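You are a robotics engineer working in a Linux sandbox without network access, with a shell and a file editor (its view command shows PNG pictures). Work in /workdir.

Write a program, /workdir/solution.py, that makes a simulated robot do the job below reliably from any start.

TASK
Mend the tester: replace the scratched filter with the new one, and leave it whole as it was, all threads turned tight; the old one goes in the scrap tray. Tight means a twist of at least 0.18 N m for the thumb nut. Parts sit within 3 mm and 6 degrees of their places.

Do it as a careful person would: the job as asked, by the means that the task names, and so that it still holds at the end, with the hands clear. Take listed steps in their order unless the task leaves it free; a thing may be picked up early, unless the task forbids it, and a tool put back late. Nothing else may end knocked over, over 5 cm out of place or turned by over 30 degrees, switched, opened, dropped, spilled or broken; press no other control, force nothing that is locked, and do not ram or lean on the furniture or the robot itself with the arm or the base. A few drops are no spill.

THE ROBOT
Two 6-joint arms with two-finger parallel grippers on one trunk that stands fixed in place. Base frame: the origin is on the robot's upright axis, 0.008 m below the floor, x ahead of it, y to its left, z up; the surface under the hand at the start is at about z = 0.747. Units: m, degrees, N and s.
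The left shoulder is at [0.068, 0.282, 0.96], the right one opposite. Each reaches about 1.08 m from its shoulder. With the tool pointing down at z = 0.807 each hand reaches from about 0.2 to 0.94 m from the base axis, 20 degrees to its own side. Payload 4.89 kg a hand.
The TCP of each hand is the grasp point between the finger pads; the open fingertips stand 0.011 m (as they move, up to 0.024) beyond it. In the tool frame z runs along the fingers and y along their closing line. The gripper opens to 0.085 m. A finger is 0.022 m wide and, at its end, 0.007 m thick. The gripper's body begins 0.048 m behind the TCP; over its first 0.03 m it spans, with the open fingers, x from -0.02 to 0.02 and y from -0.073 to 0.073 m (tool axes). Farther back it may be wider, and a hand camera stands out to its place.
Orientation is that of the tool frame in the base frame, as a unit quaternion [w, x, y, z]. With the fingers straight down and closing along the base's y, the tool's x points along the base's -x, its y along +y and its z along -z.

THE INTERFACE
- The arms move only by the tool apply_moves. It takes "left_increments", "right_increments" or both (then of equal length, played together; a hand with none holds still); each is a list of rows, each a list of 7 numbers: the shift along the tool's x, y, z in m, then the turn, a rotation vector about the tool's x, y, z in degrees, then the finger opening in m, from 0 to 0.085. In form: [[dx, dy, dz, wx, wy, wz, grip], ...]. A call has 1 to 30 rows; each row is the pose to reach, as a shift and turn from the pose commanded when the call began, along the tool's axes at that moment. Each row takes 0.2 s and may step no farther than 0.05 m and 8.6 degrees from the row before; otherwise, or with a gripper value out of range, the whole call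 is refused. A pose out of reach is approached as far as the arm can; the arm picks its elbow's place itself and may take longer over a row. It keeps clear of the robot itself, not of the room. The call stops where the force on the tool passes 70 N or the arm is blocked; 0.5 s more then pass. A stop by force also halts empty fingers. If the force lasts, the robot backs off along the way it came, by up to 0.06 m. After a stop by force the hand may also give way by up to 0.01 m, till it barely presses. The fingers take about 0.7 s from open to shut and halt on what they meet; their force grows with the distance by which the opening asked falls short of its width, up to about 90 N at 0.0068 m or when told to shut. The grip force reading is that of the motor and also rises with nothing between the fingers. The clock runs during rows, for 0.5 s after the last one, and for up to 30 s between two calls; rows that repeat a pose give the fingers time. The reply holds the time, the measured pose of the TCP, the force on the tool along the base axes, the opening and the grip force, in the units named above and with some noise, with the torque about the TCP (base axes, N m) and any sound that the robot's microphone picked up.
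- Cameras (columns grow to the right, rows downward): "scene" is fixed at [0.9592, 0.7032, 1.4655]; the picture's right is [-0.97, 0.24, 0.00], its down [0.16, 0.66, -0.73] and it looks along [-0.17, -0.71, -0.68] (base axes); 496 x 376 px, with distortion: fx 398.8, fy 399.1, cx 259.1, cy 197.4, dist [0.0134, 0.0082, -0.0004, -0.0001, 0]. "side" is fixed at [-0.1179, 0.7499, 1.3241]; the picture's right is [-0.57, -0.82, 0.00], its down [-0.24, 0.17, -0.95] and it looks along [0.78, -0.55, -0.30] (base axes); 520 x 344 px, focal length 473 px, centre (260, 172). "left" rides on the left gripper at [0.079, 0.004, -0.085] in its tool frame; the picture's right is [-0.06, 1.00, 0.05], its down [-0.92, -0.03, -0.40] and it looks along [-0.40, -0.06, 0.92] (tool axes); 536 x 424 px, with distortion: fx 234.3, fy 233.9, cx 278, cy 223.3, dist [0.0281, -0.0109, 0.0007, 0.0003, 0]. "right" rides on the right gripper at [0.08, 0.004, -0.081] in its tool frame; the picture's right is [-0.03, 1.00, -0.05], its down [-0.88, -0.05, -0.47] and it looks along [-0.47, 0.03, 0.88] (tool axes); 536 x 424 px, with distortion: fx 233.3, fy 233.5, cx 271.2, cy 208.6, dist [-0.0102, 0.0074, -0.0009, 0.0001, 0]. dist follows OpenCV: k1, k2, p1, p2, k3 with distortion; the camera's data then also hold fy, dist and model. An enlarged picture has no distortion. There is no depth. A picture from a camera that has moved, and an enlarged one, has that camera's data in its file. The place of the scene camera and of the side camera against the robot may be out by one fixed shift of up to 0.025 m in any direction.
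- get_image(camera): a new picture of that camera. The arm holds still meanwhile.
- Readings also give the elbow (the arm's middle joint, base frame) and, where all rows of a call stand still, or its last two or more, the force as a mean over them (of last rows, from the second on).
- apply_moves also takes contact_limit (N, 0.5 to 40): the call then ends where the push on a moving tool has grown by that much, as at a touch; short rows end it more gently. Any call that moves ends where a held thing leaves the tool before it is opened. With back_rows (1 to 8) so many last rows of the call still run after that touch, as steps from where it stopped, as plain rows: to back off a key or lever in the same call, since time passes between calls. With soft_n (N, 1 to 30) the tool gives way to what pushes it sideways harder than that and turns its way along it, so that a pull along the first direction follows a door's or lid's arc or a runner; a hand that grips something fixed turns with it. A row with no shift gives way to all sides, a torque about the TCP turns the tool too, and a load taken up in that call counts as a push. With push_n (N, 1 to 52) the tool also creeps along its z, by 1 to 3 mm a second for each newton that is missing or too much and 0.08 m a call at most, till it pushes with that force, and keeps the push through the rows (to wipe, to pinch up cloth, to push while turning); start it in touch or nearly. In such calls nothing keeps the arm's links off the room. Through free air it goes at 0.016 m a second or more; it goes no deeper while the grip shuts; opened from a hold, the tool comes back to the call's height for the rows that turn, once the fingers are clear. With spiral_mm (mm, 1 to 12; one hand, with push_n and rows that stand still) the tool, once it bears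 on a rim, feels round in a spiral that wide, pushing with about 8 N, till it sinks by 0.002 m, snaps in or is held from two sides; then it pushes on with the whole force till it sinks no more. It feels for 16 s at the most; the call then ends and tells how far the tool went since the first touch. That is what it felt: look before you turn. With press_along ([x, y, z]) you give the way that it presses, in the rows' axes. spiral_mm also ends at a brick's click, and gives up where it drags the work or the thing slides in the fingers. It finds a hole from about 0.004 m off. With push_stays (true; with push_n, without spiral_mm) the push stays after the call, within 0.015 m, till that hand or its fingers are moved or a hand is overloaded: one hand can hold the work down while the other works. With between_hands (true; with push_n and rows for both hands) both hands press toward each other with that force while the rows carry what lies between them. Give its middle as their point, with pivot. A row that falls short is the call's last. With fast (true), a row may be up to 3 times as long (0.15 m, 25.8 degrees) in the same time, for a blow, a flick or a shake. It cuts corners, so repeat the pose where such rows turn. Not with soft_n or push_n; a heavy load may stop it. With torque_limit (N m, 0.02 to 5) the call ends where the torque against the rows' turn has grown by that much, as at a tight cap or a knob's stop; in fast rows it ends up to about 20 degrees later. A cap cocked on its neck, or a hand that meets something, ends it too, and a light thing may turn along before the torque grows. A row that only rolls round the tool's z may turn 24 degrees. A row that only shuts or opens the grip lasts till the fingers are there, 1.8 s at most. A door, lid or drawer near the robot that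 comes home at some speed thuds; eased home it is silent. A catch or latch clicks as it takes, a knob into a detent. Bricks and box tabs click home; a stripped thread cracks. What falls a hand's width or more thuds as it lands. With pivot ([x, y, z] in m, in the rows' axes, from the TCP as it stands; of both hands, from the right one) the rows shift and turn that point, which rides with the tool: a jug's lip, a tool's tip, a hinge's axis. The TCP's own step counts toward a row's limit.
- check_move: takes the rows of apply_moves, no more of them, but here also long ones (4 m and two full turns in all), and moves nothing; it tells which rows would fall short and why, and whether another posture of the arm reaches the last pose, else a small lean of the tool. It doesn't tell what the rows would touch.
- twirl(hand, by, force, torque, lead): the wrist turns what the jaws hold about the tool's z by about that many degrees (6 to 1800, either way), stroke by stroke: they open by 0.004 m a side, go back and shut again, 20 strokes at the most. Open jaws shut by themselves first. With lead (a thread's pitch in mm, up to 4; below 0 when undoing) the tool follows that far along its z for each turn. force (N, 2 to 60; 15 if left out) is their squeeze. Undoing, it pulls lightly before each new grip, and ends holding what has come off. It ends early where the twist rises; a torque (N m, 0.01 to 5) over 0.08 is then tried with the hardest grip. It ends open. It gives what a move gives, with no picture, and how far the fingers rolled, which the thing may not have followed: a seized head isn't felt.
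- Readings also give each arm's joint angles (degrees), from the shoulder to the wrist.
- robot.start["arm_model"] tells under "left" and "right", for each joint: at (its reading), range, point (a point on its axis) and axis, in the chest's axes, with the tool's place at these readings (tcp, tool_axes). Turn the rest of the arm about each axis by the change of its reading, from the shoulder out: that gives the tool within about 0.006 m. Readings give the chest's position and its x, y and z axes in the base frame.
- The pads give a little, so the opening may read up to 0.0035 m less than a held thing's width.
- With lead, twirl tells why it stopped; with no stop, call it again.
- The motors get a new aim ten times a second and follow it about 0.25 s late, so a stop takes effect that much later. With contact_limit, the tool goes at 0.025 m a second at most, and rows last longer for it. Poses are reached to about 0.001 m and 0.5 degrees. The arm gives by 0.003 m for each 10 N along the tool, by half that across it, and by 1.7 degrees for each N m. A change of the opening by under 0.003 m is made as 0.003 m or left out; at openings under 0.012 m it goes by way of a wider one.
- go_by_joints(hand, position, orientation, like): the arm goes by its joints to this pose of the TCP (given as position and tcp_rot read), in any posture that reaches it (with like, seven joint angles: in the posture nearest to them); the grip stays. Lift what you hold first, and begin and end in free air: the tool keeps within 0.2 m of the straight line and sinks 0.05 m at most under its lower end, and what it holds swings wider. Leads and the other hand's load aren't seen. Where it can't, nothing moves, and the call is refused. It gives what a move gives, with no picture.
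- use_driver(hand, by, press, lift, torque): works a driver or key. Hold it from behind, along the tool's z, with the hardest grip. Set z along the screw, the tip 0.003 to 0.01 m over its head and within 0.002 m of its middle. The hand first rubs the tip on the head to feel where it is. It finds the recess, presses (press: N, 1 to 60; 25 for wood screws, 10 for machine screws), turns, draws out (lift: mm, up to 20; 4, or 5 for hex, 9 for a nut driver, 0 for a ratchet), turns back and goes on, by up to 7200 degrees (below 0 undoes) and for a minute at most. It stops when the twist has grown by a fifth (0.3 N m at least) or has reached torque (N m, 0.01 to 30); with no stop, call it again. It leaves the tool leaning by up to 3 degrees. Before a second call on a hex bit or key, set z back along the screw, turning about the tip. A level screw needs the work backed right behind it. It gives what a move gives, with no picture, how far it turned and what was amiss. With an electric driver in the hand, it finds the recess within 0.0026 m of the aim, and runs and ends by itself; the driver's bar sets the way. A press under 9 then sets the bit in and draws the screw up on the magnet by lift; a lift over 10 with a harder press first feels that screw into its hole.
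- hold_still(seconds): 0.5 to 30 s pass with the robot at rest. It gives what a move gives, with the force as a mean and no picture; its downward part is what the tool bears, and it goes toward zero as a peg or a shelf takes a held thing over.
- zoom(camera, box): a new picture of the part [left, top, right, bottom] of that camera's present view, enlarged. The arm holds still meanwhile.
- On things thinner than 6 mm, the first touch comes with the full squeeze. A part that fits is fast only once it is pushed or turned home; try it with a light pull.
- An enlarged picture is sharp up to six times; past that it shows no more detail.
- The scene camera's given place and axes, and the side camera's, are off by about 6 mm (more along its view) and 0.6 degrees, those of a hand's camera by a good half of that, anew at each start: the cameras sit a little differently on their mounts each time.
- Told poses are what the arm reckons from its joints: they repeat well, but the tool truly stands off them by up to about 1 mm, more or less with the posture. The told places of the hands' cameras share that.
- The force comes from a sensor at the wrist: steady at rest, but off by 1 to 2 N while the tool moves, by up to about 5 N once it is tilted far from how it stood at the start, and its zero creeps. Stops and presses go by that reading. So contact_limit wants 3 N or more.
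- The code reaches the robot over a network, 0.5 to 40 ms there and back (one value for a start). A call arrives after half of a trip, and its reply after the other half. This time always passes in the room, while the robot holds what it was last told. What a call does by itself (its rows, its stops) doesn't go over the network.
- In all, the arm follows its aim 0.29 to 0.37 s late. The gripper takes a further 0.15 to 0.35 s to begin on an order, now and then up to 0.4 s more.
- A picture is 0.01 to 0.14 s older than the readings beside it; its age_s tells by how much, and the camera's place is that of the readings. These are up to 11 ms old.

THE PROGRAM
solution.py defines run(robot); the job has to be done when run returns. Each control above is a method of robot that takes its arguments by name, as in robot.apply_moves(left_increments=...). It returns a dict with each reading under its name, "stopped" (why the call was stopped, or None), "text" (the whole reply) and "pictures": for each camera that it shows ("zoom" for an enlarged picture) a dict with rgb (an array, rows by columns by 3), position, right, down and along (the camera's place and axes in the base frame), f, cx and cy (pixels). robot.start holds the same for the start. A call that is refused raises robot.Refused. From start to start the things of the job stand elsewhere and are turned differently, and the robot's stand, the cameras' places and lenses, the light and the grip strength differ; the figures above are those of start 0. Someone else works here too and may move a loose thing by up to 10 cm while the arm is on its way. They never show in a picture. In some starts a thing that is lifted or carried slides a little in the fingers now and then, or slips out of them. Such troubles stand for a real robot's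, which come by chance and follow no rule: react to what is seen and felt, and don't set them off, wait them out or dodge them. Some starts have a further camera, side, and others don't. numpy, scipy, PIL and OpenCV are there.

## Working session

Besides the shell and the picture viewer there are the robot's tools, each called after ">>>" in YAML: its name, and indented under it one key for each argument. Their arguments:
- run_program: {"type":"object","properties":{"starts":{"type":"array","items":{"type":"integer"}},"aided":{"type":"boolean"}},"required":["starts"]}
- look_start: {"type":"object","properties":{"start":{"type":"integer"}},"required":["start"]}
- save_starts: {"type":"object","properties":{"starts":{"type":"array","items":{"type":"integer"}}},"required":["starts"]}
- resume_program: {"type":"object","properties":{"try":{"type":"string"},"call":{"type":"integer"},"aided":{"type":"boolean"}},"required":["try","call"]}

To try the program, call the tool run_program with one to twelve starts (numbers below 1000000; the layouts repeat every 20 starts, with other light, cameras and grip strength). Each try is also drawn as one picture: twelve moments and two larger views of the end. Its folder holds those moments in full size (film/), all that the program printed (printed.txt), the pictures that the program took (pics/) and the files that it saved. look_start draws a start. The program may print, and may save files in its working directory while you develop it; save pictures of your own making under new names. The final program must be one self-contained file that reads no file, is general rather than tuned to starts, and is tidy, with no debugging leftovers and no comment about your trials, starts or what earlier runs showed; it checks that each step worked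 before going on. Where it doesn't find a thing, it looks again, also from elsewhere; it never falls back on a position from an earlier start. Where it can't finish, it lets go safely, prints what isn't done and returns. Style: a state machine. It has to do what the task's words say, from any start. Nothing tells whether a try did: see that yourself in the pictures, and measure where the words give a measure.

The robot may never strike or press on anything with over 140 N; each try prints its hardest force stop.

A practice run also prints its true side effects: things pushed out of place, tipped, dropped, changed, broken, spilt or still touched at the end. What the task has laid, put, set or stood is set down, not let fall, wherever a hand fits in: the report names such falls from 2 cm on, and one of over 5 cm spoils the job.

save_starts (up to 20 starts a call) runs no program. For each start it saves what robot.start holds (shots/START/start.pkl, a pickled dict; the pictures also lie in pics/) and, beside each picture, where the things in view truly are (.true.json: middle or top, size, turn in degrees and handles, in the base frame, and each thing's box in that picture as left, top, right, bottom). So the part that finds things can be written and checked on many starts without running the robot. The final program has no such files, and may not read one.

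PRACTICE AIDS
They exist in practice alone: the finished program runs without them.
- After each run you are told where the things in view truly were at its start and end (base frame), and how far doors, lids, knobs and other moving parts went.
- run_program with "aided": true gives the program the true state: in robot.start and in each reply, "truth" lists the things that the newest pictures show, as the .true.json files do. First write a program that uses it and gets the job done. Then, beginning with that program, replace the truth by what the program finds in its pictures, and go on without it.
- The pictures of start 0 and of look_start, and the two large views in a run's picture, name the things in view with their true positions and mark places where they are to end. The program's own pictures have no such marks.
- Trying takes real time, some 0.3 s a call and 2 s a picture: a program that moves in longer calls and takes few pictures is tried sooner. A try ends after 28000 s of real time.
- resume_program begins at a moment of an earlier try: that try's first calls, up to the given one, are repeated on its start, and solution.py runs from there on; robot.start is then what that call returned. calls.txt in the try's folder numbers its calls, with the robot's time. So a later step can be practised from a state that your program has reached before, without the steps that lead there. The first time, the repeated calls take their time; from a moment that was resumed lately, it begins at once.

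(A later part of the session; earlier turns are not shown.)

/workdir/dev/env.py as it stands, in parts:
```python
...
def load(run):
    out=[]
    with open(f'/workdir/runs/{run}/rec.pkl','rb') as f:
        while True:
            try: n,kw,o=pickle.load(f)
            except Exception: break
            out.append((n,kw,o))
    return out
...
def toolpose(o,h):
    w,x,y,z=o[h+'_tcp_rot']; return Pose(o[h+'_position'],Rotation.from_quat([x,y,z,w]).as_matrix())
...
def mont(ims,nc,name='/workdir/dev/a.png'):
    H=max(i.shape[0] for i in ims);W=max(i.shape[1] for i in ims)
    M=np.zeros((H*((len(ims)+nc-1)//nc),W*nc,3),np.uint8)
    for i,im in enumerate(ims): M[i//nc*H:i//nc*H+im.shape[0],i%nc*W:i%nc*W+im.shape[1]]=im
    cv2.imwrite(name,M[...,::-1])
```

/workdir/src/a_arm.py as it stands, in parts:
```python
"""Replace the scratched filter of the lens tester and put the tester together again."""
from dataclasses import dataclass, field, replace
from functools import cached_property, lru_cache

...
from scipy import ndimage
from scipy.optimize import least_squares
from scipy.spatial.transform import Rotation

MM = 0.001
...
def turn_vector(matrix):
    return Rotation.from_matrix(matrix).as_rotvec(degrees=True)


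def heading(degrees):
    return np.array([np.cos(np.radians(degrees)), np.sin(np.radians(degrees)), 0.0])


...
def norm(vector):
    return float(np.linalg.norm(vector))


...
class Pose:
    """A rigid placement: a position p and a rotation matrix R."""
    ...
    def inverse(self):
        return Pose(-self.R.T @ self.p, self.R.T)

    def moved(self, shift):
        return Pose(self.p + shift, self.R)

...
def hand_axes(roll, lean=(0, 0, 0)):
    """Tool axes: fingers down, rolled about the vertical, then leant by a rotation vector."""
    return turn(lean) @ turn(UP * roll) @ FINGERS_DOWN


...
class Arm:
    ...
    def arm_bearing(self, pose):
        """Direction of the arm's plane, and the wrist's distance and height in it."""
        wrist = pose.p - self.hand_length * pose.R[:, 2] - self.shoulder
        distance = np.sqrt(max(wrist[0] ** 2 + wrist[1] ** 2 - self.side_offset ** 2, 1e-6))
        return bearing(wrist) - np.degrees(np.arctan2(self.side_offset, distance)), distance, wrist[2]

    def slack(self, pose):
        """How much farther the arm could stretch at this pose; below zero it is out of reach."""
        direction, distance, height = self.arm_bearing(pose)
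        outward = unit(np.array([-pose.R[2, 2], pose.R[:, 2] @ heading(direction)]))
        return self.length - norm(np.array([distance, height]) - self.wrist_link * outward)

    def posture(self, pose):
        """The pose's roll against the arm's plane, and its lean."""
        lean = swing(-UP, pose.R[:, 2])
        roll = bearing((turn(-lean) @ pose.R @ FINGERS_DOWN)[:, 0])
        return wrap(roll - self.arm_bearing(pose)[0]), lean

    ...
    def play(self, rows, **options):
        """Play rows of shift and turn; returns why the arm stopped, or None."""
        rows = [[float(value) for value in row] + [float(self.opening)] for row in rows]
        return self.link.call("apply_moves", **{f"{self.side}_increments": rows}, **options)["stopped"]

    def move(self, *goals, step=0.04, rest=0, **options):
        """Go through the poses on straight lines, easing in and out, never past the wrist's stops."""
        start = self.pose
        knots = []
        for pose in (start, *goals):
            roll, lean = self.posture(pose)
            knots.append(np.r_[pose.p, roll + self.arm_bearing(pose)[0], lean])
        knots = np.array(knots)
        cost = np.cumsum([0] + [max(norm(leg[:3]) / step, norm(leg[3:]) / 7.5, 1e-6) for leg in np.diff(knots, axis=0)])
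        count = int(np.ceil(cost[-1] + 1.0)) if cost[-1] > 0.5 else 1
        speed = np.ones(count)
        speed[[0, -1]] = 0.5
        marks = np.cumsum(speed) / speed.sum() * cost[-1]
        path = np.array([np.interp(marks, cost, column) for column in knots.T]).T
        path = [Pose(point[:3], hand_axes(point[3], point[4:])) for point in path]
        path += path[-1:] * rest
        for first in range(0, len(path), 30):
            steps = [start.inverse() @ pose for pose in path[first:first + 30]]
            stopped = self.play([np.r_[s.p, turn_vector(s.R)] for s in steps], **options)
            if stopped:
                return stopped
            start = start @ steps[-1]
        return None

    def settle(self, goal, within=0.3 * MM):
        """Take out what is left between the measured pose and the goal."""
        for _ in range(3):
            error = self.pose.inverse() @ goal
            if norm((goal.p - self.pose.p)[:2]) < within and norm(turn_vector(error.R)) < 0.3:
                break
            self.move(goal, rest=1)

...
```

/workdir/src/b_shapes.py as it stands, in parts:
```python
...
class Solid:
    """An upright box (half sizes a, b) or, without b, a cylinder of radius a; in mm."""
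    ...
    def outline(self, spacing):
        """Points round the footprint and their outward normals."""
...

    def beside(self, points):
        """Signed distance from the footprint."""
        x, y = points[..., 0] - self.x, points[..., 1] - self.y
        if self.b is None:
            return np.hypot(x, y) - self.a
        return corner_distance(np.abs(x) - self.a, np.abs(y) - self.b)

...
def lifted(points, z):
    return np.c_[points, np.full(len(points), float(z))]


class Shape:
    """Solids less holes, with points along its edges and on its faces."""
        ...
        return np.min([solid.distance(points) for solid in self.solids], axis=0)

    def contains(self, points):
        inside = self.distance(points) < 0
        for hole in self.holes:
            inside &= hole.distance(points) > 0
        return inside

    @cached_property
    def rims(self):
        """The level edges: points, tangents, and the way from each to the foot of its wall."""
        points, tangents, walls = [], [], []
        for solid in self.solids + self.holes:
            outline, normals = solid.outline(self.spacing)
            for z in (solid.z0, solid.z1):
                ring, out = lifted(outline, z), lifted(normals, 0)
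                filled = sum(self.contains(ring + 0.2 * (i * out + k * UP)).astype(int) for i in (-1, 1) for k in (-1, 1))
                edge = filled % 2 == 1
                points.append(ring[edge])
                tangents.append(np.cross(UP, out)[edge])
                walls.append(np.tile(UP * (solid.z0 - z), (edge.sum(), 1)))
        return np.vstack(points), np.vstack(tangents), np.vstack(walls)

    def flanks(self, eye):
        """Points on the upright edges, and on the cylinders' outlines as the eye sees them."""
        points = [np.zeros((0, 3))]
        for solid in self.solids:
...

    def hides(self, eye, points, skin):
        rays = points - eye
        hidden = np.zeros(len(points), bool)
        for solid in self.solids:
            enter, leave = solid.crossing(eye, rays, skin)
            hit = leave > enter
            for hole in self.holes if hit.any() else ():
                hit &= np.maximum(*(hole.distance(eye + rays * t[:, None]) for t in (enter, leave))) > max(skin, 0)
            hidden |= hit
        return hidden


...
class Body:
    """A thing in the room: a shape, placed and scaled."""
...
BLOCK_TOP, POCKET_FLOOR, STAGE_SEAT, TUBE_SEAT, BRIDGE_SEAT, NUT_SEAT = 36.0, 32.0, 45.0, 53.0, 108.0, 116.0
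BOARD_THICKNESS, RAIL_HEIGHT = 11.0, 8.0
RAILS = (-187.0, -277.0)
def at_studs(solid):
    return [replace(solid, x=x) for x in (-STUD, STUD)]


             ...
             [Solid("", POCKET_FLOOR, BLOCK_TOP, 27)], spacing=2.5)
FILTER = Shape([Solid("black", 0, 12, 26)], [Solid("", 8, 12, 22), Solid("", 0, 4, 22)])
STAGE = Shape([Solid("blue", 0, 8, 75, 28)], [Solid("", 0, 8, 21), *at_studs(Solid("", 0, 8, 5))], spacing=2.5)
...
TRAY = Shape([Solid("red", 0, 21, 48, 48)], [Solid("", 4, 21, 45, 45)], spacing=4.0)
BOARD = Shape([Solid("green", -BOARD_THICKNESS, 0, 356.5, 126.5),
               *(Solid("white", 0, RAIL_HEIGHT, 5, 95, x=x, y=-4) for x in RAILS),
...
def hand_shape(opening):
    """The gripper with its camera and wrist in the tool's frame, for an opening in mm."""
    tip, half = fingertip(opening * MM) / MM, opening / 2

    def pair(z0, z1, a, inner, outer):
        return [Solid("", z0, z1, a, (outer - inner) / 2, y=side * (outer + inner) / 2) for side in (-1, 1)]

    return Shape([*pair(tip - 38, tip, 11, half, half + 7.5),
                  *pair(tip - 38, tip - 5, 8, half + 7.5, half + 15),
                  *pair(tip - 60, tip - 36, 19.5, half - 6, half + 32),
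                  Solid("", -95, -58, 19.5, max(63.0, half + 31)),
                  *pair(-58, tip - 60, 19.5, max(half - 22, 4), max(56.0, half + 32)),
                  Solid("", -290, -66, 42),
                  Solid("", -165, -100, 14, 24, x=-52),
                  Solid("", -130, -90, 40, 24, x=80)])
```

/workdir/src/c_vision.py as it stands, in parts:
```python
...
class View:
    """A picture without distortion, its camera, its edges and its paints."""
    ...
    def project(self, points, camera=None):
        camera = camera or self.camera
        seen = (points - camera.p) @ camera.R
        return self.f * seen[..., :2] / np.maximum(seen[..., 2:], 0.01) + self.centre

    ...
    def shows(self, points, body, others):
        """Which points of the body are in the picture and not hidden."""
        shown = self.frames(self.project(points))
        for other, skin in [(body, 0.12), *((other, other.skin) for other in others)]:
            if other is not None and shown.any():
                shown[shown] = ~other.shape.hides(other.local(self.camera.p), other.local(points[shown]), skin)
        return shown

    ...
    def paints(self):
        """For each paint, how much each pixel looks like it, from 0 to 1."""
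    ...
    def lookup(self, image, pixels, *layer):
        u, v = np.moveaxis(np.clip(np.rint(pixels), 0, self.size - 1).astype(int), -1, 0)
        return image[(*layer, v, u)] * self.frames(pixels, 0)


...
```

```bash
cd /workdir && cat dev/hook.py dev/env.py dev/t1.py dev/mont.py; cat shots/0/pics/*scene.true.json | head -120
```

```text
# ======== development wrapper ========
import pickle as _pk, time as _tm, traceback as _tb
_LOG=open('log.txt','w')
def note(*a):
    print(*a,file=_LOG,flush=True)
class _Rec:
    def __init__(s,robot):
        s._r=robot; s.start=robot.start; s.Refused=robot.Refused; s.n=0; s.truth=robot.start.get('truth')
        s.f=open('rec.pkl','wb'); s._dump('start',{},robot.start); s.t0=_tm.time()
    def _dump(s,name,kw,o):
        o=dict(o)
        if 'pictures' in o: o['pictures']={c:{**p,'rgb':cv2.imencode('.png',np.ascontiguousarray(p['rgb']))[1]} for c,p in o['pictures'].items()}
        _pk.dump((name,kw,o),s.f); s.f.flush()
    def things(s,name): return [t for t in (s.truth or []) if t['name']==name]
    def __getattr__(s,name):
        def f(**kw):
            try: o=getattr(s._r,name)(**kw)
            except s.Refused as e:
                note('   REFUSED',name,e); s._dump(name,kw,{'refused':str(e)}); raise
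            s.n+=1; s._dump(name,kw,o)
            if o.get('truth'): s.truth=o['truth']
            if name in('zoom','get_image'): note(f'   #{s.n} {name}',kw); return o
            h=kw.get('hand') or ('left' if 'left_increments' in kw else 'right')
            rows=kw.get(h+'_increments',[[0]*7]); r=rows[-1]
            ex={k:v for k,v in o.items() if not k.startswith(('left','right','chest')) and k not in('text','pictures','truth','clock') and v is not None}
            note(f"   #{s.n} t={o['clock']} {h[0]} n={len(rows)} [{r[0]*1e3:.1f} {r[1]*1e3:.1f} {r[2]*1e3:.1f} | {r[3]:.1f} {r[4]:.1f} {r[5]:.1f} | {r[6]*1e3:.1f}]",
                 {k:v for k,v in kw.items() if 'incr' not in k} or '',o[h+'_position'],'F',o.get(h+'_mean force',o[h+'_contact_force']),'T',o[h+'_ft_torque'],'w',round(o[h+'_width']*1e3,1),o[h+'_gripper_force'],'j6',o[h+'_joint angles'][6],str(ex)[:150] if ex else '')
            return o
        return f
_run=run
def run(robot):
    global REC
    REC=_Rec(robot)
    try: _run(REC)
    except Exception:
        note(_tb.format_exc()); print(_tb.format_exc()[-600:])
    note('real time',round(_tm.time()-REC.t0),'cpu',round(_tm.process_time()))
import glob,pickle,sys,json,time,os
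exec(compile(''.join(open(f).read() for f in sorted(glob.glob('/workdir/src/[a-z]_*.py'))),'ALL','exec'))
open('/workdir/ALL','w').write(''.join(open(f).read() for f in sorted(glob.glob('/workdir/src/[a-z]_*.py'))))
np.set_printoptions(suppress=True,linewidth=200,precision=4)
def note(*a): print(*a)
def load(run):
    out=[]
    with open(f'/workdir/runs/{run}/rec.pkl','rb') as f:
        while True:
            try: n,kw,o=pickle.load(f)
            except Exception: break
            out.append((n,kw,o))
    return out
def pic(o,c=None):
    p=dict(o['pictures'][c] if c else list(o['pictures'].values())[0])
    if p['rgb'].ndim<3: p['rgb']=cv2.imdecode(p['rgb'],1)
    return p
def toolpose(o,h):
    w,x,y,z=o[h+'_tcp_rot']; return Pose(o[h+'_position'],Rotation.from_quat([x,y,z,w]).as_matrix())
def draw(view,bodies,others=(),k=2,gamma=0.7,cols=[(255,0,255),(0,255,255),(255,255,0),(255,80,0)]):
    im=cv2.resize((255*(view.rgb/255)**gamma).astype(np.uint8),None,fx=k,fy=k,interpolation=cv2.INTER_CUBIC)
    for i,b in enumerate(bodies):
        P,_=view.edges_of(b,[x for x in list(bodies)+list(others)+view.near if x is not b])
        for u,v in (view.project(b.place(P))+0.5)*k-0.5: cv2.circle(im,(int(round(u*16)),int(round(v*16))),10 if k>1 else 1,cols[i%len(cols)],-1,cv2.LINE_AA if k>1 else 8,4)
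    return im
def mont(ims,nc,name='/workdir/dev/a.png'):
    H=max(i.shape[0] for i in ims);W=max(i.shape[1] for i in ims)
    M=np.zeros((H*((len(ims)+nc-1)//nc),W*nc,3),np.uint8)
    for i,im in enumerate(ims): M[i//nc*H:i//nc*H+im.shape[0],i%nc*W:i%nc*W+im.shape[1]]=im
    cv2.imwrite(name,M[...,::-1])
exec(open('/workdir/dev/env.py').read())
def tester(P,s):
    B=lambda n,sh,x,z:Body(n,sh,P@Pose(np.array([x,0,z])*s*MM),s)
    return [B('base',BASE,0,0),B('stage',STAGE,0,STAGE_SEAT),B('bridge',BRIDGE,0,BRIDGE_SEAT)]+[B('nut',NUT,x,NUT_SEAT) for x in(-STUD,STUD)]+[B('tube',TUBE,x,TUBE_SEAT) for x in(-STUD,STUD)]+[B('old',FILTER,0,POCKET_FLOOR)]
def views(run):
    L=load(run); V=[]; last=L[0][2]; T={}
    for n,kw,o in L:
        for t in o.get('truth') or []: T.setdefault(t['name'],t)
        if n=='apply_moves' and 'clock' in o: last=o
        if n in('get_image','zoom') and kw['camera'] in('left','right'):
            h=kw['camera']; V.append(View(pic(o),None,[Body('hand',Shape(hand_shape(round(last[h+'_width']*1e3)).solids[:-1]),toolpose(last,h),skin=-2)]))
    return V,T
if __name__=='__main__':
  ims=[]
  for s in (6,11):
    V,T=views(f'005_start{s}')
    b=T['tester base']; sc=b['size'][0]/.16; P=level([*b['centre'][:2],b['foot_top_z'][0]],b['yaw'])
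    w=T['work board']; board=Body('board',BOARD,level([*w['centre'][:2],P.p[2]],w['yaw']),sc)
    def build(x):
        bs=tester(level(P.p+x[:3],P.yaw+x[3]),sc+x[4])
        return bs,Pose(x[5:8],turn(x[8:11]))
    t=time.time()
    x=fit(build,[.003]*3+[2,.02]+[.004]*3+[.4]*3,V[:8],[],capture=4*MM); print(x,time.time()-t)
    bs,m=build(x)
    for v in V: v.camera=v.camera@m
    print([(b.name,round(j.edges,2),round(j.paint,2),round(j.seen,2)) for b in bs for j in [judge(b,V[3:8:2],[o for o in bs if o is not b])]])
    ims+=[draw(V[0],bs+[board]+V[0].near),draw(V[3],bs)]
  mont(ims,2)
import sys
from PIL import Image, ImageDraw
out=sys.argv[1]; nc=int(sys.argv[2]); fs=sys.argv[3:]
ims=[Image.open(f).convert('RGB') for f in fs]
W=max(i.width for i in ims); H=max(i.height for i in ims)
M=Image.new('RGB',(W*nc,H*((len(ims)+nc-1)//nc)))
for i,(im,f) in enumerate(zip(ims,fs)):
    ImageDraw.Draw(im).text((3,3),f[-32:],fill=(255,255,0))
    M.paste(im,((i%nc)*W,(i//nc)*H))
M.save(out)
{"time_s": 0.0, "things": [{"name": "tester base", "centre": [0.877, 0.11, 0.818], "size": [0.15, 0.085, 0.12], "yaw": -101.0, "tilt": 0, "foot_top_z": [0.758, 0.878], "box": [211, 187, 252, 270]}, {"name": "new filter", "centre": [0.983, 0.058, 0.763], "size": [0.049, 0.049, 0.011], "yaw": 33.0, "tilt": 0, "foot_top_z": [0.758, 0.769], "box": [172, 224, 194, 243]}, {"name": "stage plate", "centre": [0.877, 0.11, 0.804], "size": [0.141, 0.053, 0.008], "yaw": -101.0, "tilt": 0, "foot_top_z": [0.8, 0.808], "box": [217, 206, 243, 256]}, {"name": "eyepiece bridge", "centre": [0.877, 0.11, 0.869], "size": [0.141, 0.053, 0.019], "yaw": -101.0, "tilt": 0, "foot_top_z": [0.859, 0.878], "box": [216, 187, 242, 238]}, {"name": "spacer tube", "centre": [0.889, 0.166, 0.833], "size": [0.017, 0.017, 0.052],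 "yaw": -101.0, "tilt": 0, "foot_top_z": [0.808, 0.859], "box": [225, 237, 234, 252]}, {"name": "spacer tube", "centre": [0.866, 0.055, 0.833], "size": [0.017, 0.017, 0.052], "yaw": -101.0, "tilt": 0, "foot_top_z": [0.808, 0.859]}, {"name": "thumb nut", "centre": [0.889, 0.166, 0.874], "size": [0.025, 0.025, 0.014], "yaw": 58.0, "tilt": 0, "foot_top_z": [0.867, 0.881], "box": [221, 219, 235, 232]}, {"name": "thumb nut", "centre": [0.866, 0.055, 0.874], "size": [0.025, 0.025, 0.014], "yaw": 120.0, "tilt": 0, "foot_top_z": [0.867, 0.882], "box": [223, 182, 235, 193]}, {"name": "scratched filter", "centre": [0.877, 0.11, 0.794], "size": [0.049, 0.049, 0.011], "yaw": -101.0, "tilt": 0, "foot_top_z": [0.788, 0.799]}, {"name": "scrap", "top": [0.909, -0.178, 0.762], "size": [0.092, 0.092], "yaw": -83.0}]}
```

View /workdir/start0/pics/000_scene.png

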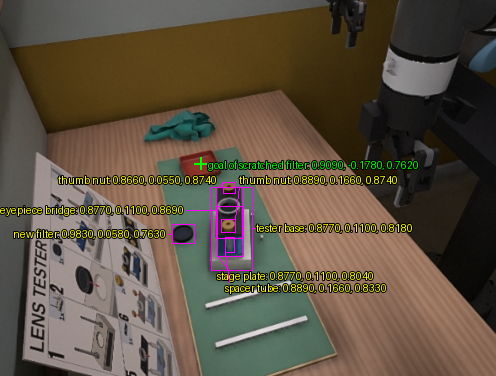

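```bash
cd /workdir && cat dev/exp_slip.py; cat dev/summ.py; cat dev/reach.py; ls runs/005_start6 runs/005_start6/pics | head -60; python dev/t1.py
```

```text
def _proj(pic,P):
    d=np.array(P)-pic['position']; z=d@pic['along']
    return pic['f']*(d@pic['right'])/z+pic['cx'],pic['f']*(d@pic['down'])/z+pic['cy']
def _zoom(link,c,full,P,k):
    H,W=full['rgb'].shape[:2]; u,v=_proj(full,P); w,h=W/k,H/k
    l=np.clip(u-w/2,0,W-w); t=np.clip(v-h/2,0,H-h)
    return link.call('zoom',camera=c,box=[int(l),int(t),int(l+w),int(t+h)])
def reachable(arm,p,roll=None):
    for tilt in range(0,45,3):
        b=arm.arm_bearing(Pose(p,FINGERS_DOWN))[0]
        P=Pose(p,hand_axes(b if roll is None else roll,-heading(b+90)*tilt))
        if arm.reaches(P,0.01): return P
    return P
def run(robot):
    link=Link(robot); arms=[Arm(link,s) for s in('left','right')]
    base=robot.things('tester base')[0]; c=np.array(base['centre']); yaw=base['yaw']
    arm=max(arms,key=lambda a:a.slack(Pose(c,FINGERS_DOWN))); other=arms[1-arms.index(arm)]
    note(vars(arm))
    other.move(Pose([0.42,other.sign*0.38,1.08],FINGERS_DOWN))
    for dy in(0.15,-0.1):
        arm.move(reachable(arm,np.r_[c[0]-0.03,c[1]+dy,1.05],0),rest=2); link.call('get_image',camera=arm.side)
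    top=c+[0,0,0.06]
    for roll,back in((0,0.05),(80,0.05),(-80,0.05)):
        P=reachable(arm,top+UP*0.08+heading(roll+yaw+90)*(0.08-back),roll+yaw+90)
        arm.move(P,rest=2); f=link.call('get_image',camera=arm.side)['pictures'][arm.side]; _zoom(link,arm.side,f,top-UP*0.02,2)
    arm.move(Pose([0.5,arm.sign*0.3,1.08],FINGERS_DOWN)); link.call('get_image',camera='scene')
    if not robot.things('new filter'): return
    t=robot.things('new filter')[0]; fp=np.array(t['centre']); d=t['size'][0]
    arm=max(arms,key=lambda a:a.slack(Pose(fp,FINGERS_DOWN)))
    def show(tag):
        t=robot.things('new filter')[0]; note('TRUE',tag,t['centre'],'in hand',np.round(arm.pose.inverse()(t['centre'])*1e3,1),t['yaw'],t['tilt'],'base',[b['centre'] for b in robot.things('tester base')],'tray',[b['top'] for b in robot.things('scrap')])
    for k in range(5):
        t=robot.things('new filter')[0]; fp=np.array(t['centre'])
        R=reachable(arm,fp+UP*0.1).R
        G=Pose(fp-R[:,2]*(fingertip(d)-0.004)+UP*0.011*abs(R[2,0]),R)
        arm.opening=0.07
        arm.move(G.raised(0.16),G.raised(0.04)); show('over')
        if norm(np.array(robot.things('new filter')[0]['centre'])-fp)>0.003: arm.move(G.raised(0.16)); continue
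        if arm.move(G,step=0.01,contact_limit=6): break
        arm.grip(d-(0.002,0.004,0.01,0.002,0.004)[k]); show('shut')
        for P in (G.raised(0.15),G.moved([-0.15,0,0.15]),G.raised(0.15),G.raised(0.01)):
            s=arm.move(P,step=0.03); show('carry')
            if s: break
        if not s: arm.move(G,step=0.003,contact_limit=4)
        arm.grip(0.07); show('open'); arm.move(G.raised(0.16))
import json,glob,pickle,numpy as np,sys
for s in map(int,sys.argv[1:]):
    T={}
    for f in glob.glob(f'shots/{s}/pics/*.true.json'):
        for t in json.load(open(f))['things']:
            T[(t['name'],tuple(t.get('centre',t.get('top'))))]=t
    d=pickle.load(open(f'shots/{s}/start.pkl','rb'))
    print('---',s,list(d['pictures']),d['left_position'],d['right_position'],d['chest position'],d['pictures']['scene']['position'])
    for k in sorted(T):
        t=T[k]; print('  ',k[0],k[1],t.get('size'),t.get('yaw'),t.get('tilt'),t.get('foot_top_z'),{a:b for a,b in t.items() if a not in('name','centre','top','size','yaw','tilt','foot_top_z','box')} or '')
import sys,json,glob,pickle; sys.path.insert(0,'src')
from a_arm import *
np.set_printoptions(suppress=True,linewidth=200)
for s in [k+20*j for k in range(20) for j in range(2)]:
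    T={}
    for f in glob.glob(f'shots/{s}/pics/*.true.json'):
        for t in json.load(open(f))['things']: T[t['name']]=t
    class R: start=pickle.load(open(f'shots/{s}/start.pkl','rb'))
    A=[Arm(Link(R),x) for x in('left','right')]
    b=T['tester base']; sc=b['size'][0]/.16; B=level([*b['centre'][:2],b['foot_top_z'][0]],b['yaw'])
    sl=lambda p:'/'.join('%4d'%(a.slack(Pose(p,FINGERS_DOWN))*1e3) for a in A)
    w=T.get('work board'); rail=''
    if w: rail=sl(level(w['centre'],w['yaw'])([-0.245*sc,0,0.03]))
    print(s,len(R.start['pictures']),B.p,b['yaw'],round(sc,2),'nuts',sl(B(np.array([.06,0,.128])*sc)+UP*.025),sl(B(np.array([-.06,0,.128])*sc)+UP*.025),'filt',T.get('new filter',{}).get('centre',[0,0])[:2],T.get('new filter',{}).get('tilt'),'tray',T['scrap']['top'][:2],sl(np.array(T['scrap']['top'])+UP*.03),'rail',rail)
runs/005_start6:
calls.txt
film
film.png
log.txt
pics
printed.txt
rec.pkl
solution.py

runs/005_start6/pics:
000_left.json
000_left.png
000_right.json
000_right.png
000_scene.json
000_scene.png
000_side.json
000_side.png
004_right.json
004_right.png
006_right.json
006_right.png
008_right.json
008_right.png
009_zoom.json
009_zoom.png
012_right.json
012_right.png
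013_zoom.json
013_zoom.png
016_right.json
016_right.png
017_zoom.json
017_zoom.png
019_scene.json
019_scene.png
[-0.0005 -0.      0.0008  0.1167 -0.0004 -0.0032 -0.0009 -0.0022  0.1441  0.0374  0.2614] 0.8208496570587158
[('base', 0.63, 0.8, np.float64(0.35)), ('stage', 0.62, 0.63, np.float64(0.41)), ('bridge', 0.8, 0.94, np.float64(0.81)), ('nut', 0.81, 0.86, 1.0), ('nut', 0.81, 1.0, 1.0), ('tube', 0.0, 0.0, 0.0), ('tube', 0.0, 0.0, 0.0), ('old', 0.0, 0.0, 0.0)]
[-0.0005 -0.0007  0.001   0.1033 -0.0018  0.0025 -0.0008  0.0007  0.425   0.1362  0.1089] 0.8142340183258057
[('base', 0.63, 0.87, np.float64(0.37)), ('stage', 0.66, 0.72, np.float64(0.4)), ('bridge', 0.85, 0.94, np.float64(0.81)), ('nut', 0.9, 1.0, 1.0), ('nut', 0.91, 1.0, 1.0), ('tube', 0.0, 0.0, 0.0), ('tube', 0.0, 0.0, 0.0), ('old', 0.0, 0.0, 0.0)]
```

```bash
cd /workdir && python - <<'E'
import pickle,json,glob,numpy as np
for n in range(20):
    s=pickle.load(open(f'shots/{n}/start.pkl','rb'))
    T={}
    for f in glob.glob(f'shots/{n}/pics/*.true.json')+glob.glob(f'shots/{n+20}/pics/*.true.json'):
        for t in json.load(open(f))['things']: T.setdefault(t['name'],t)
    def g(k):
        t=T.get(k)
        if not t: return '   -   '
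        c=t.get('centre') or t.get('top'); return f"({c[0]:.3f},{c[1]:+.3f},{t.get('yaw',0):4.0f})"
    print(n,'s=%.2f'%(T['tester base']['size'][0]/.16),'T',g('tester base'),'F',g('new filter'),'tray',g('scrap'),'B',g('work board'),'Lf',g('leaflet'),'L',np.round(s['left_position'],2),'R',np.round(s['right_position'],2))
E
```

```text
0 s=0.94 T (0.877,+0.110,-101) F (0.983,+0.058,  33) tray (0.909,-0.178, -83) B    -    Lf    -    L [0.67 0.32 1.08] R [ 0.53 -0.18  1.09]
1 s=0.92 T (0.840,+0.081, -57) F (0.968,+0.123,-131) tray (1.004,-0.150, -32) B (0.872,+0.077, -54) Lf    -    L [0.61 0.27 1.1 ] R [ 0.54 -0.13  1.08]
2 s=0.98 T (0.640,-0.255,-103) F (0.818,-0.251, 127) tray (0.651,-0.421, 113) B (0.721,-0.153,-106) Lf    -    L [0.47 0.04 1.1 ] R [ 0.47 -0.39  1.13]
3 s=0.94 T (0.694,-0.093,-108) F (0.708,-0.242,-136) tray (0.694,-0.381, -72) B (0.708,-0.109, -95) Lf    -    L [0.65 0.22 1.06] R [ 0.68 -0.4   1.06]
4 s=0.96 T (0.733,+0.089, -92) F (0.694,-0.062,-136) tray (0.749,-0.195,-101) B (0.688,+0.017, -84) Lf    -    L [0.64 0.42 1.07] R [ 0.61 -0.25  1.11]
5 s=0.99 T (0.848,+0.061, -87) F (0.915,+0.176,-144) tray (0.913,-0.151, 172) B    -    Lf    -    L [0.64 0.29 1.12] R [ 0.61 -0.16  1.08]
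6 s=0.97 T (0.705,-0.054, -82) F (0.735,-0.257, -41) tray (0.662,-0.393, 123) B (0.696,-0.120, -99) Lf    -    L [0.53 0.18 1.11] R [ 0.49 -0.35  1.07]
7 s=0.96 T (0.789,+0.093,-111) F (0.899,-0.057, -39) tray (0.866,-0.166,  16) B    -    Lf    -    L [0.58 0.29 1.12] R [ 0.65 -0.22  1.07]
8 s=0.95 T (0.694,+0.046, -91) F (0.713,-0.084, 159) tray (0.699,-0.229, -17) B (0.712,+0.037, -91) Lf    -    L [0.62 0.3  1.07] R [ 0.54 -0.15  1.14]
9 s=0.94 T (0.873,+0.096, -92) F (0.922,-0.078,  68) tray (0.918,-0.169, -17) B    -    Lf    -    L [0.47 0.3  1.1 ] R [ 0.64 -0.25  1.07]
10 s=0.97 T (0.820,-0.011,-105) F (0.783,-0.187,-109) tray (0.736,-0.282, 127) B    -    Lf    -    L [0.66 0.26 1.09] R [ 0.49 -0.27  1.12]
11 s=0.93 T (0.607,+0.097,-110) F (0.715,-0.129, -82) tray (0.622,-0.209,-172) B (0.606,+0.060, -90) Lf (0.874,+0.052, -91) L [0.66 0.41 1.04] R [ 0.55 -0.12  1.12]
12 s=0.98 T (0.727,-0.027,-105) F (0.821,-0.142,-143) tray (0.688,-0.332, -23) B (0.733,-0.052,-101) Lf    -    L [0.58 0.21 1.06] R [ 0.5  -0.25  1.14]
13 s=0.94 T (0.641,+0.283, -75) F (0.676,+0.115, -76) tray (0.729,-0.011, -51) B (0.648,+0.236, -73) Lf    -    L [0.51 0.46 1.12] R [0.56 0.04 1.06]
14 s=0.98 T (0.761,+0.091, -69) F (0.788,-0.025,-128) tray (0.739,-0.142, -10) B (0.689,+0.129, -83) Lf (0.947,+0.185, -85) L [0.6  0.26 1.08] R [ 0.54 -0.15  1.1 ]
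15 s=0.97 T (0.710,+0.039, -88) F (0.796,+0.027,  54) tray (0.798,-0.217,-100) B (0.698,-0.019, -86) Lf    -    L [0.58 0.29 1.1 ] R [ 0.53 -0.17  1.09]
16 s=0.99 T (0.735,-0.027,-140) F (0.738,-0.235, -51) tray (0.633,-0.229,  58) B (0.729,-0.069,-106) Lf (0.992,-0.130,-101) L [0.59 0.19 1.06] R [ 0.49 -0.28  1.08]
17 s=0.94 T (0.781,+0.014, -60) F (0.755,-0.116,  28) tray (0.735,-0.276,  60) B (0.765,-0.014,-100) Lf    -    L [0.52 0.2  1.03] R [ 0.68 -0.31  1.05]
18 s=0.95 T (0.763,+0.101, -75) F (0.777,-0.029,  59) tray (0.873,-0.129, 115) B (0.784,+0.081, -79) Lf    -    L [0.58 0.31 1.06] R [ 0.65 -0.25  1.07]
19 s=1.00 T (0.820,+0.138, -68) F (0.833,-0.099,-102) tray (0.804,-0.219,-123) B (0.780,+0.057, -85) Lf    -    L [0.51 0.36 1.09] R [ 0.55 -0.12  1.08]
```

View /workdir/dev/a.png

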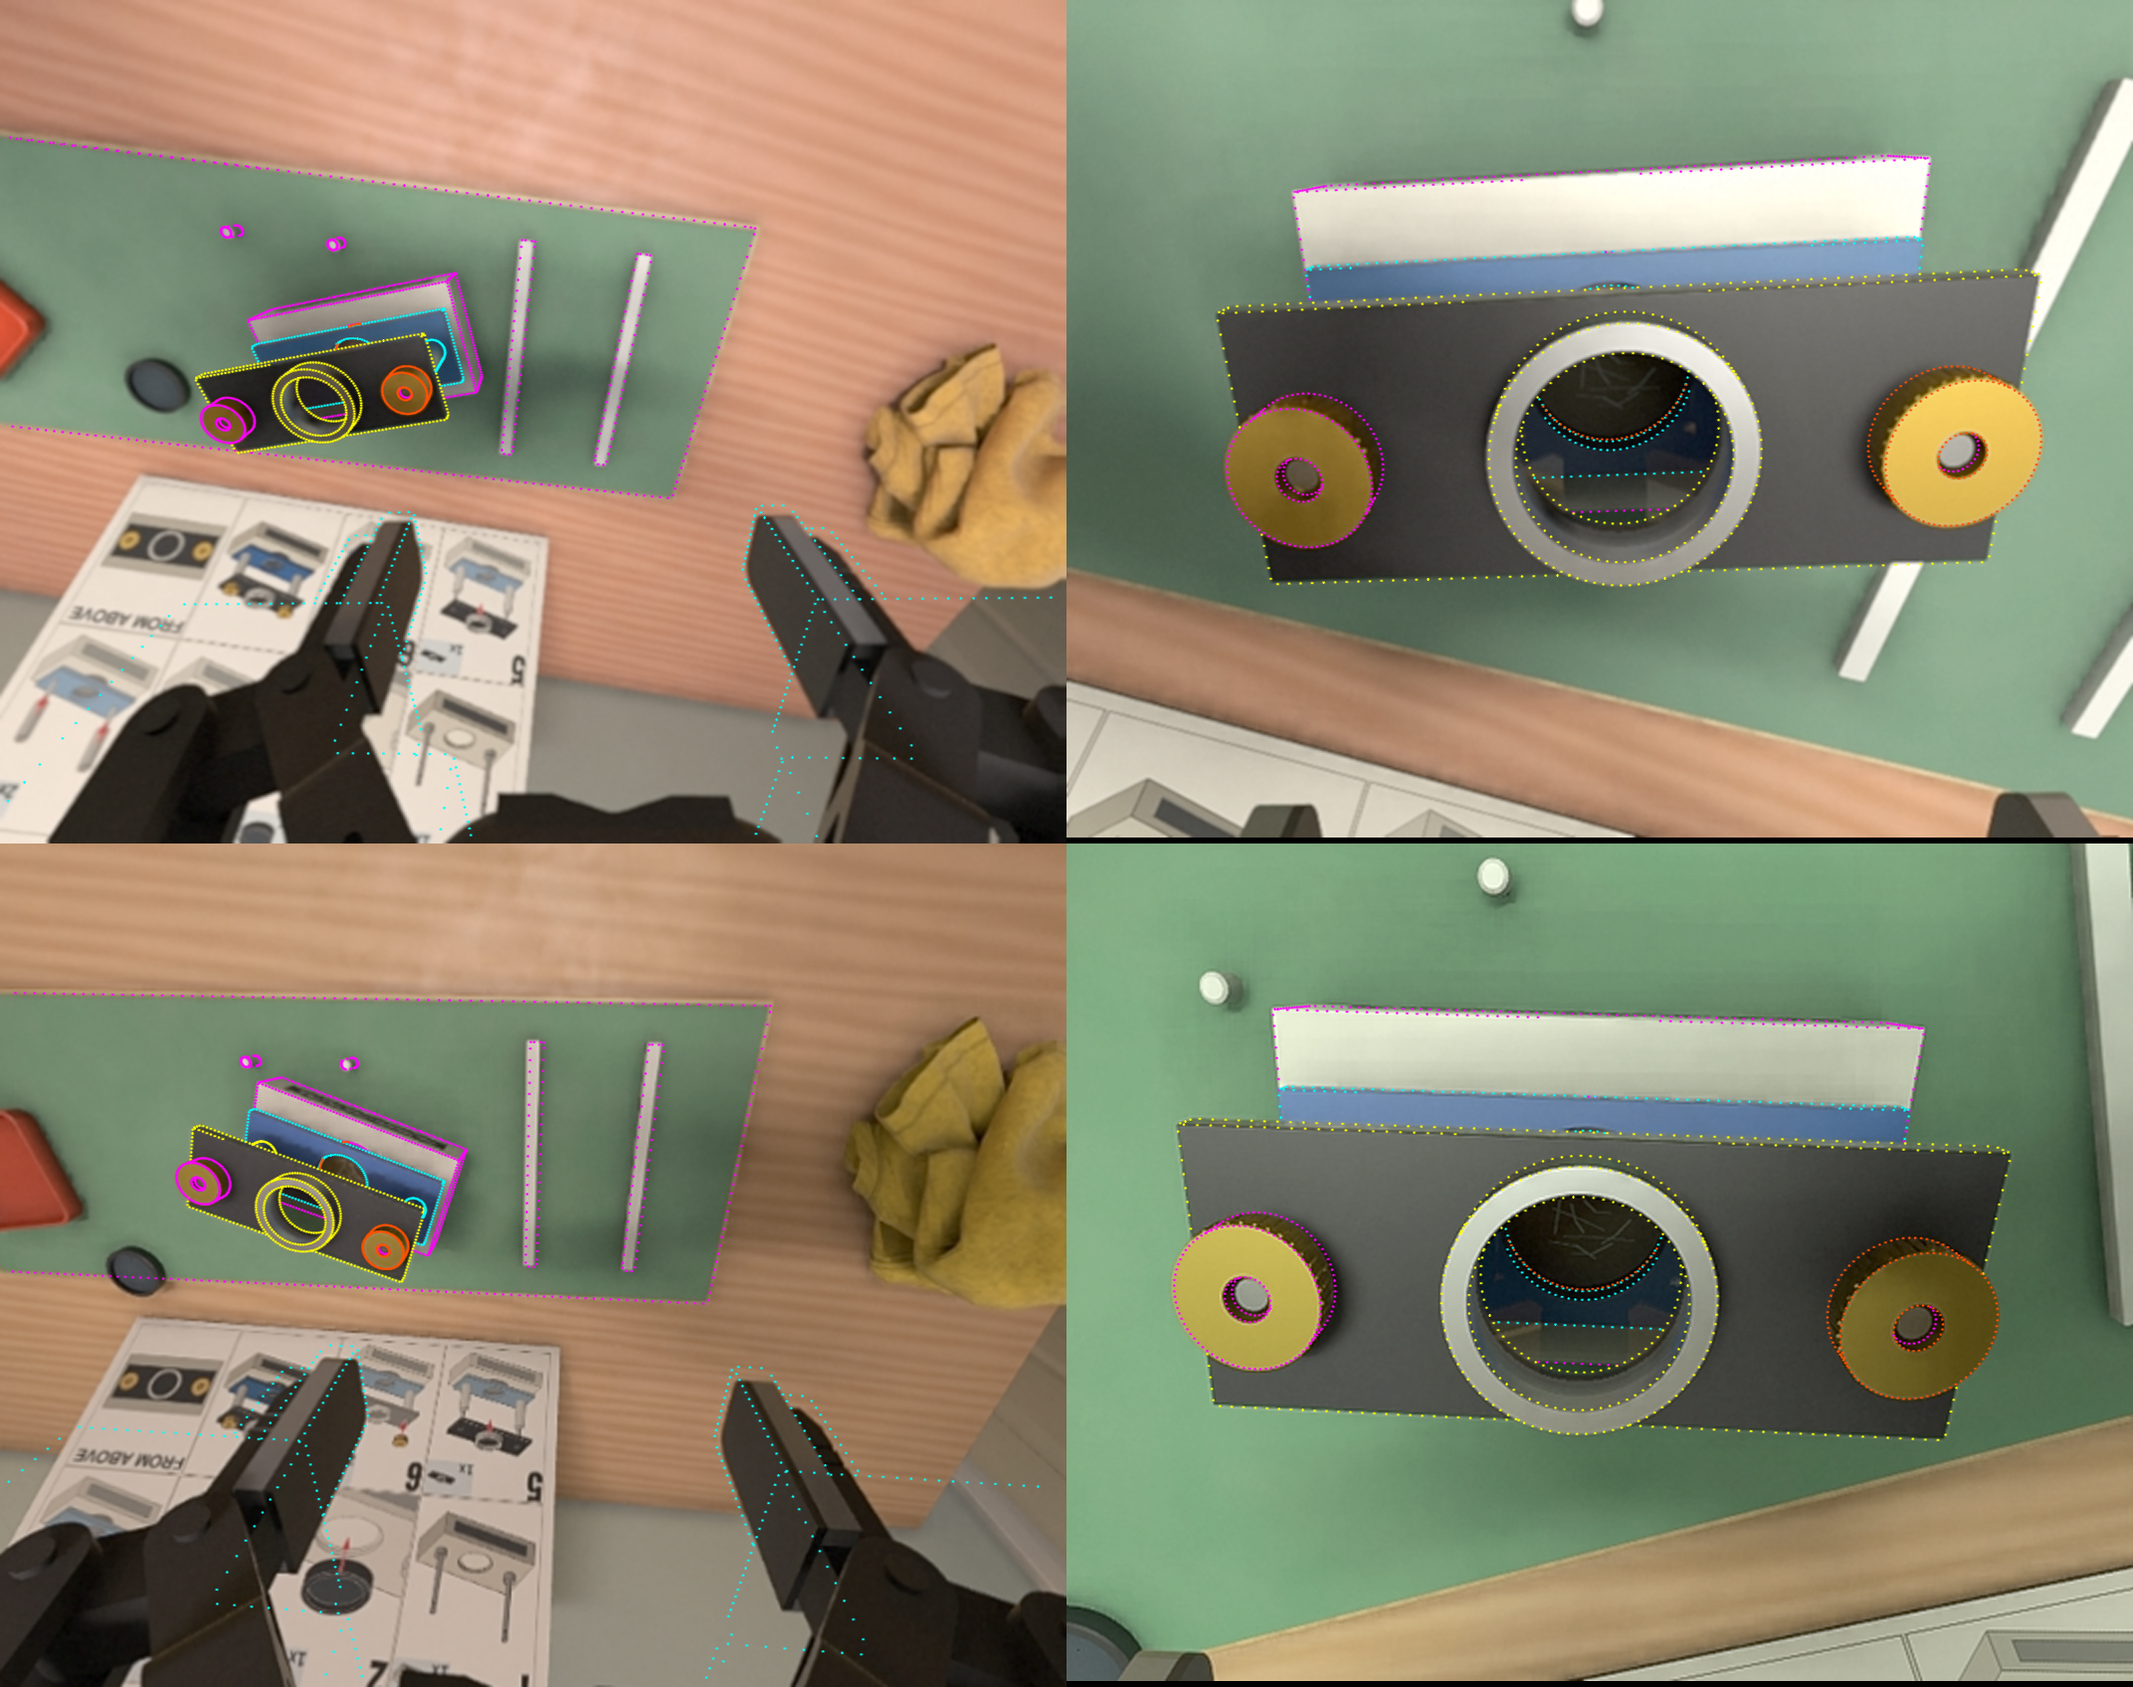

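```bash
cd /workdir && python dev/mont.py dev/b.png 3 runs/005_start6/pics/00[46]_right.png runs/005_start11/pics/00[46]_*.png runs/005_start13/pics/00[46]_*.png
```

```text
(no output)
```

View /workdir/dev/b.png

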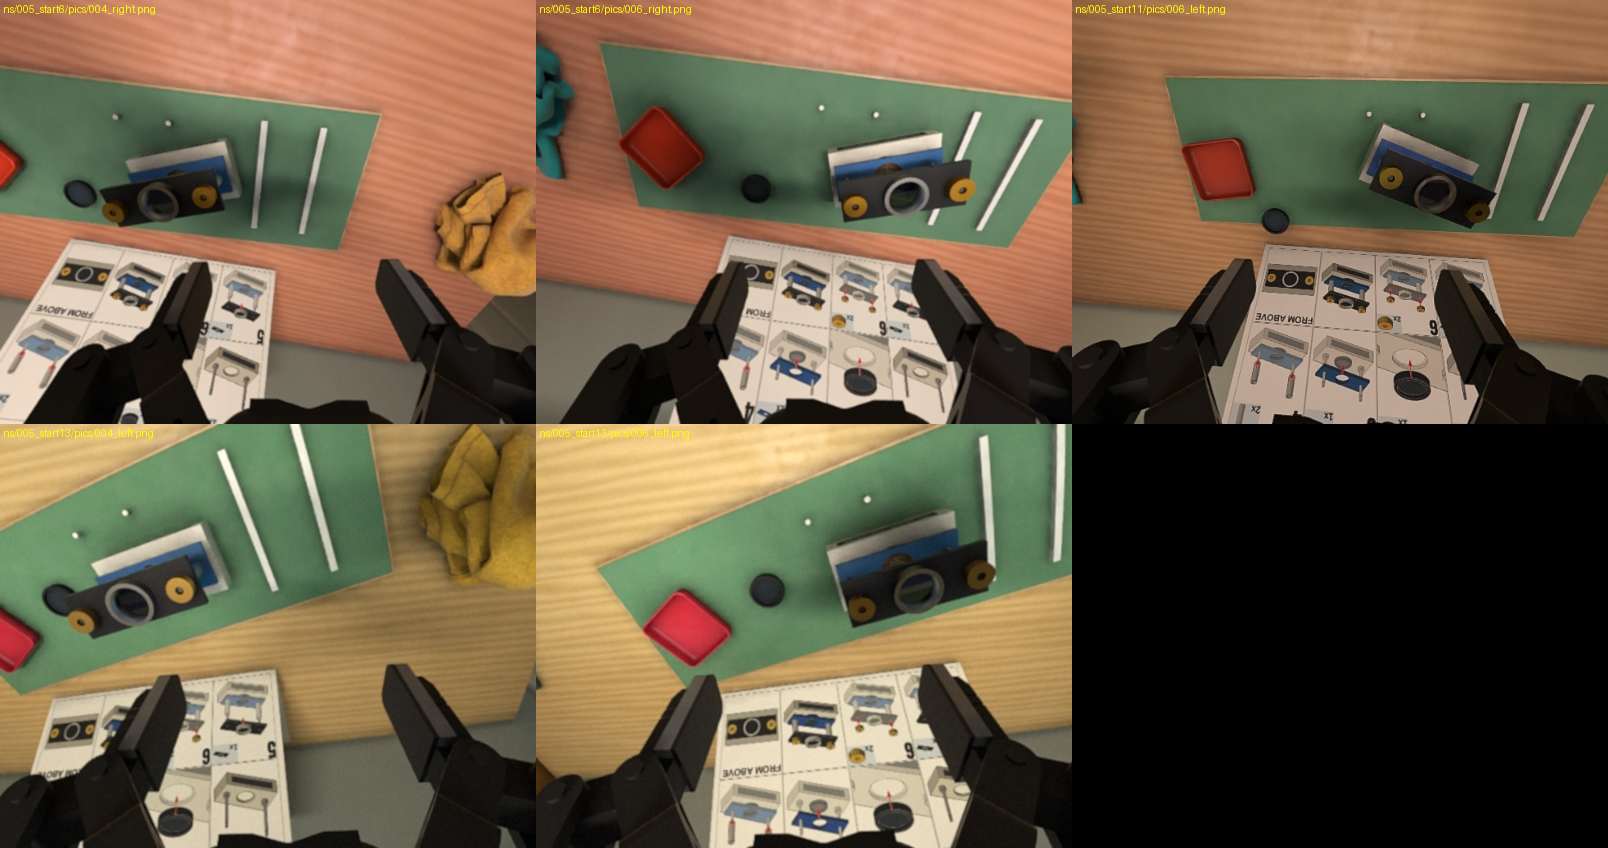

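```bash
cd /workdir && python - <<'E'
import re
p='src/a_arm.py'; s=open(p).read()
s=s.replace("from dataclasses import dataclass, field, replace\n","from dataclasses import dataclass, replace\nfrom enum import Enum, auto\n").replace("from scipy.optimize import least_squares\n","")
old=s[s.index("    def move(self"):s.index("    def settle(")]
new='''    def within_reach(self, pose, spare=3 * MM):
        """The pose, drawn back toward the shoulder as far as it takes."""
        for _ in range(6):
            pose = pose.moved(-heading(self.arm_bearing(pose)[0]) * 1.1 * max(spare - self.slack(pose), 0.0))
        return pose

    def line(self, start, goal, step, degrees=7.5):
        """Poses along a straight line that ease in and out and never pass the wrist's stops."""
        one, two = (np.r_[pose.p, self.posture(pose)[0] + self.arm_bearing(pose)[0], self.posture(pose)[1]]
                    for pose in (start, goal))
        rows = max(norm((two - one)[:3]) / step, norm((two - one)[3:]) / degrees)
        speed = np.ones(int(np.ceil(rows + 1.0)) if rows > 0.5 else 1)
        speed[[0, -1]] = 0.5
        points = one + np.outer(np.cumsum(speed) / speed.sum(), two - one)
        return [Pose(point[:3], hand_axes(point[3], point[4:])) for point in points]

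    def move(self, goal, step=0.04, rest=0, **options):
        """Go straight to the pose; returns why the arm stopped short, or None."""
        start = self.pose
        path = self.line(start, goal, step) + [goal] * rest
        for first in range(0, len(path), 30):
            steps = [start.inverse() @ pose for pose in path[first:first + 30]]
            stopped = self.play([np.r_[s.p, turn_vector(s.R)] for s in steps], **options)
            if stopped:
                return stopped
            start = start @ steps[-1]
        return None

'''
s=s.replace(old,new)
open(p,'w').write(s)

p='src/b_shapes.py'; s=open(p).read()
old=s[s.index("    @cached_property\n    def hull"):s.index("    def hides(")]
s=s.replace(old,'''    @cached_property
    def hull(self):
        return np.vstack([solid.hull for solid in self.solids])

''')
s=s.replace('''    def beside(self, points):''','''    @cached_property
    def hull(self):
        """Points all over the outside, to measure clearances with."""
        ring, _ = self.outline(max(9.0, self.a / 10))
        if self.b is None:
            ring = ring[::2]
        else:
            ring = np.vstack([ring, [(self.x + i * self.a, self.y + k * self.b) for i in (-1, 1) for k in (-1, 1)]])
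        return np.vstack([lifted(ring, z) for z in np.linspace(self.z0, self.z1, 2 + int((self.z1 - self.z0) / 20))])

    def beside(self, points):''')
old=s[s.index("FILTER = Shape"):s.index("BOARD = Shape")]
s=s.replace(old,'''FILTER = Shape([Solid("black", 0, 12, 25.8)], [Solid("", 8, 12, 22), Solid("", 0, 4, 22)])
STAGE = Shape([Solid("blue", 0, 8, 75, 28)], [Solid("", 0, 8, 21), *at_studs(Solid("", 0, 8, 5))], spacing=2.5)
TUBE = Shape([Solid("metal", 0, 55, 9)], [Solid("", 0, 55, 5)], spacing=1.5)
BRIDGE = Shape([Solid("black", 0, 8, 75, 28), Solid("metal", 8, 20, 25)],
               [Solid("", 0, 20, 20.4), *at_studs(Solid("", 0, 8, 5))], spacing=2.5)
NUT = Shape([Solid("brass", 4.8, 15, 13.5), Solid("brass", 0, 4.8, 8)], [Solid("", 0, 15, 4.2)], spacing=1.5)
TRAY = Shape([Solid("red", 0, TRAY_FLOOR, 48, 48),
              *(Solid("red", TRAY_FLOOR, 21, 1.5, 48, x=side) for side in (-46.5, 46.5)),
              *(Solid("red", TRAY_FLOOR, 21, 45, 1.5, y=side) for side in (-46.5, 46.5))], spacing=4.0)
''')
s=s.replace("BOARD_THICKNESS, RAIL_HEIGHT = 11.0, 8.0","BOARD_THICKNESS, RAIL_HEIGHT, TRAY_FLOOR = 11.0, 8.0, 4.0")
s=s.replace('Solid("", -290, -66, 42)','Solid("", -290, -86, 42)').replace('Solid("", -130, -90, 40, 24, x=80)','Solid("", -130, -86, 34, 24, x=74)')
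open(p,'w').write(s)
E
cat > /tmp/t.py <<'E'
exec(open('/workdir/dev/t1.py').read())
import glob
print(set(t['tilt'] for f in glob.glob('shots/*/pics/*.true.json') for t in json.load(open(f))['things'] if t['name']=='new filter'))
def find_mat(views,z):
    xs,ys=np.arange(0.3,1.3,0.005),np.arange(-0.75,0.75,0.005)
    grid=lifted(np.stack(np.meshgrid(xs,ys,indexing='ij'),-1).reshape(-1,2),z)
    shown=np.array([v.shows(grid,None,v.near) for v in views])
    green=np.array([v.lookup(v.paints['green'],v.project(grid)) for v in views])
    m=((green*shown).sum(0)/np.maximum(shown.sum(0),1)).reshape(len(xs),-1)
    lab,n=ndimage.label(ndimage.binary_closing(ndimage.binary_opening(m>0.4),iterations=3))
    big=lab==1+np.argmax(np.bincount(lab.ravel())[1:])
    return np.dstack([big*255,m*255,shown.any(0).reshape(m.shape)*120]).astype(np.uint8)
ims=[]
for n in range(40):
    s=pickle.load(open(f'shots/{n}/start.pkl','rb'))
    V=[View(s['pictures'][h],None,[Body('hand',Shape(hand_shape(85).solids[:-1]),toolpose(s,h),skin=-2)]) for h in('left','right')]
    ims.append(find_mat(V,0.752)[::2,::2])
mont(ims,10)
E
time python /tmp/t.py
```

```text
[-0.0005 -0.      0.001   0.1114 -0.0015 -0.0032 -0.0009 -0.0023  0.1216  0.0324  0.2673] 0.7826030254364014
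[('base', 0.62, 0.8, np.float64(0.35)), ('stage', 0.6, 0.62, np.float64(0.41)), ('bridge', 0.84, 0.94, np.float64(0.81)), ('nut', 0.89, 0.86, 1.0), ('nut', 0.89, 1.0, 1.0), ('tube', 0.0, 0.0, 0.0), ('tube', 0.0, 0.0, 0.0), ('old', 0.0, 0.0, 0.0)]
[-0.0005 -0.0007  0.0009  0.1174 -0.0031  0.0025 -0.001   0.0009  0.4068  0.1365  0.0997] 0.7848713397979736
[('base', 0.63, 0.86, np.float64(0.37)), ('stage', 0.64, 0.71, np.float64(0.4)), ('bridge', 0.89, 0.94, np.float64(0.81)), ('nut', 0.91, 1.0, 1.0), ('nut', 0.92, 0.99, 1.0), ('tube', 0.0, 0.0, 0.0), ('tube', 0.0, 0.0, 0.0), ('old', 0.0, 0.0, 0.0)]
{0}
real	0m5.105s
user	0m4.971s
sys	0m0.240s
```

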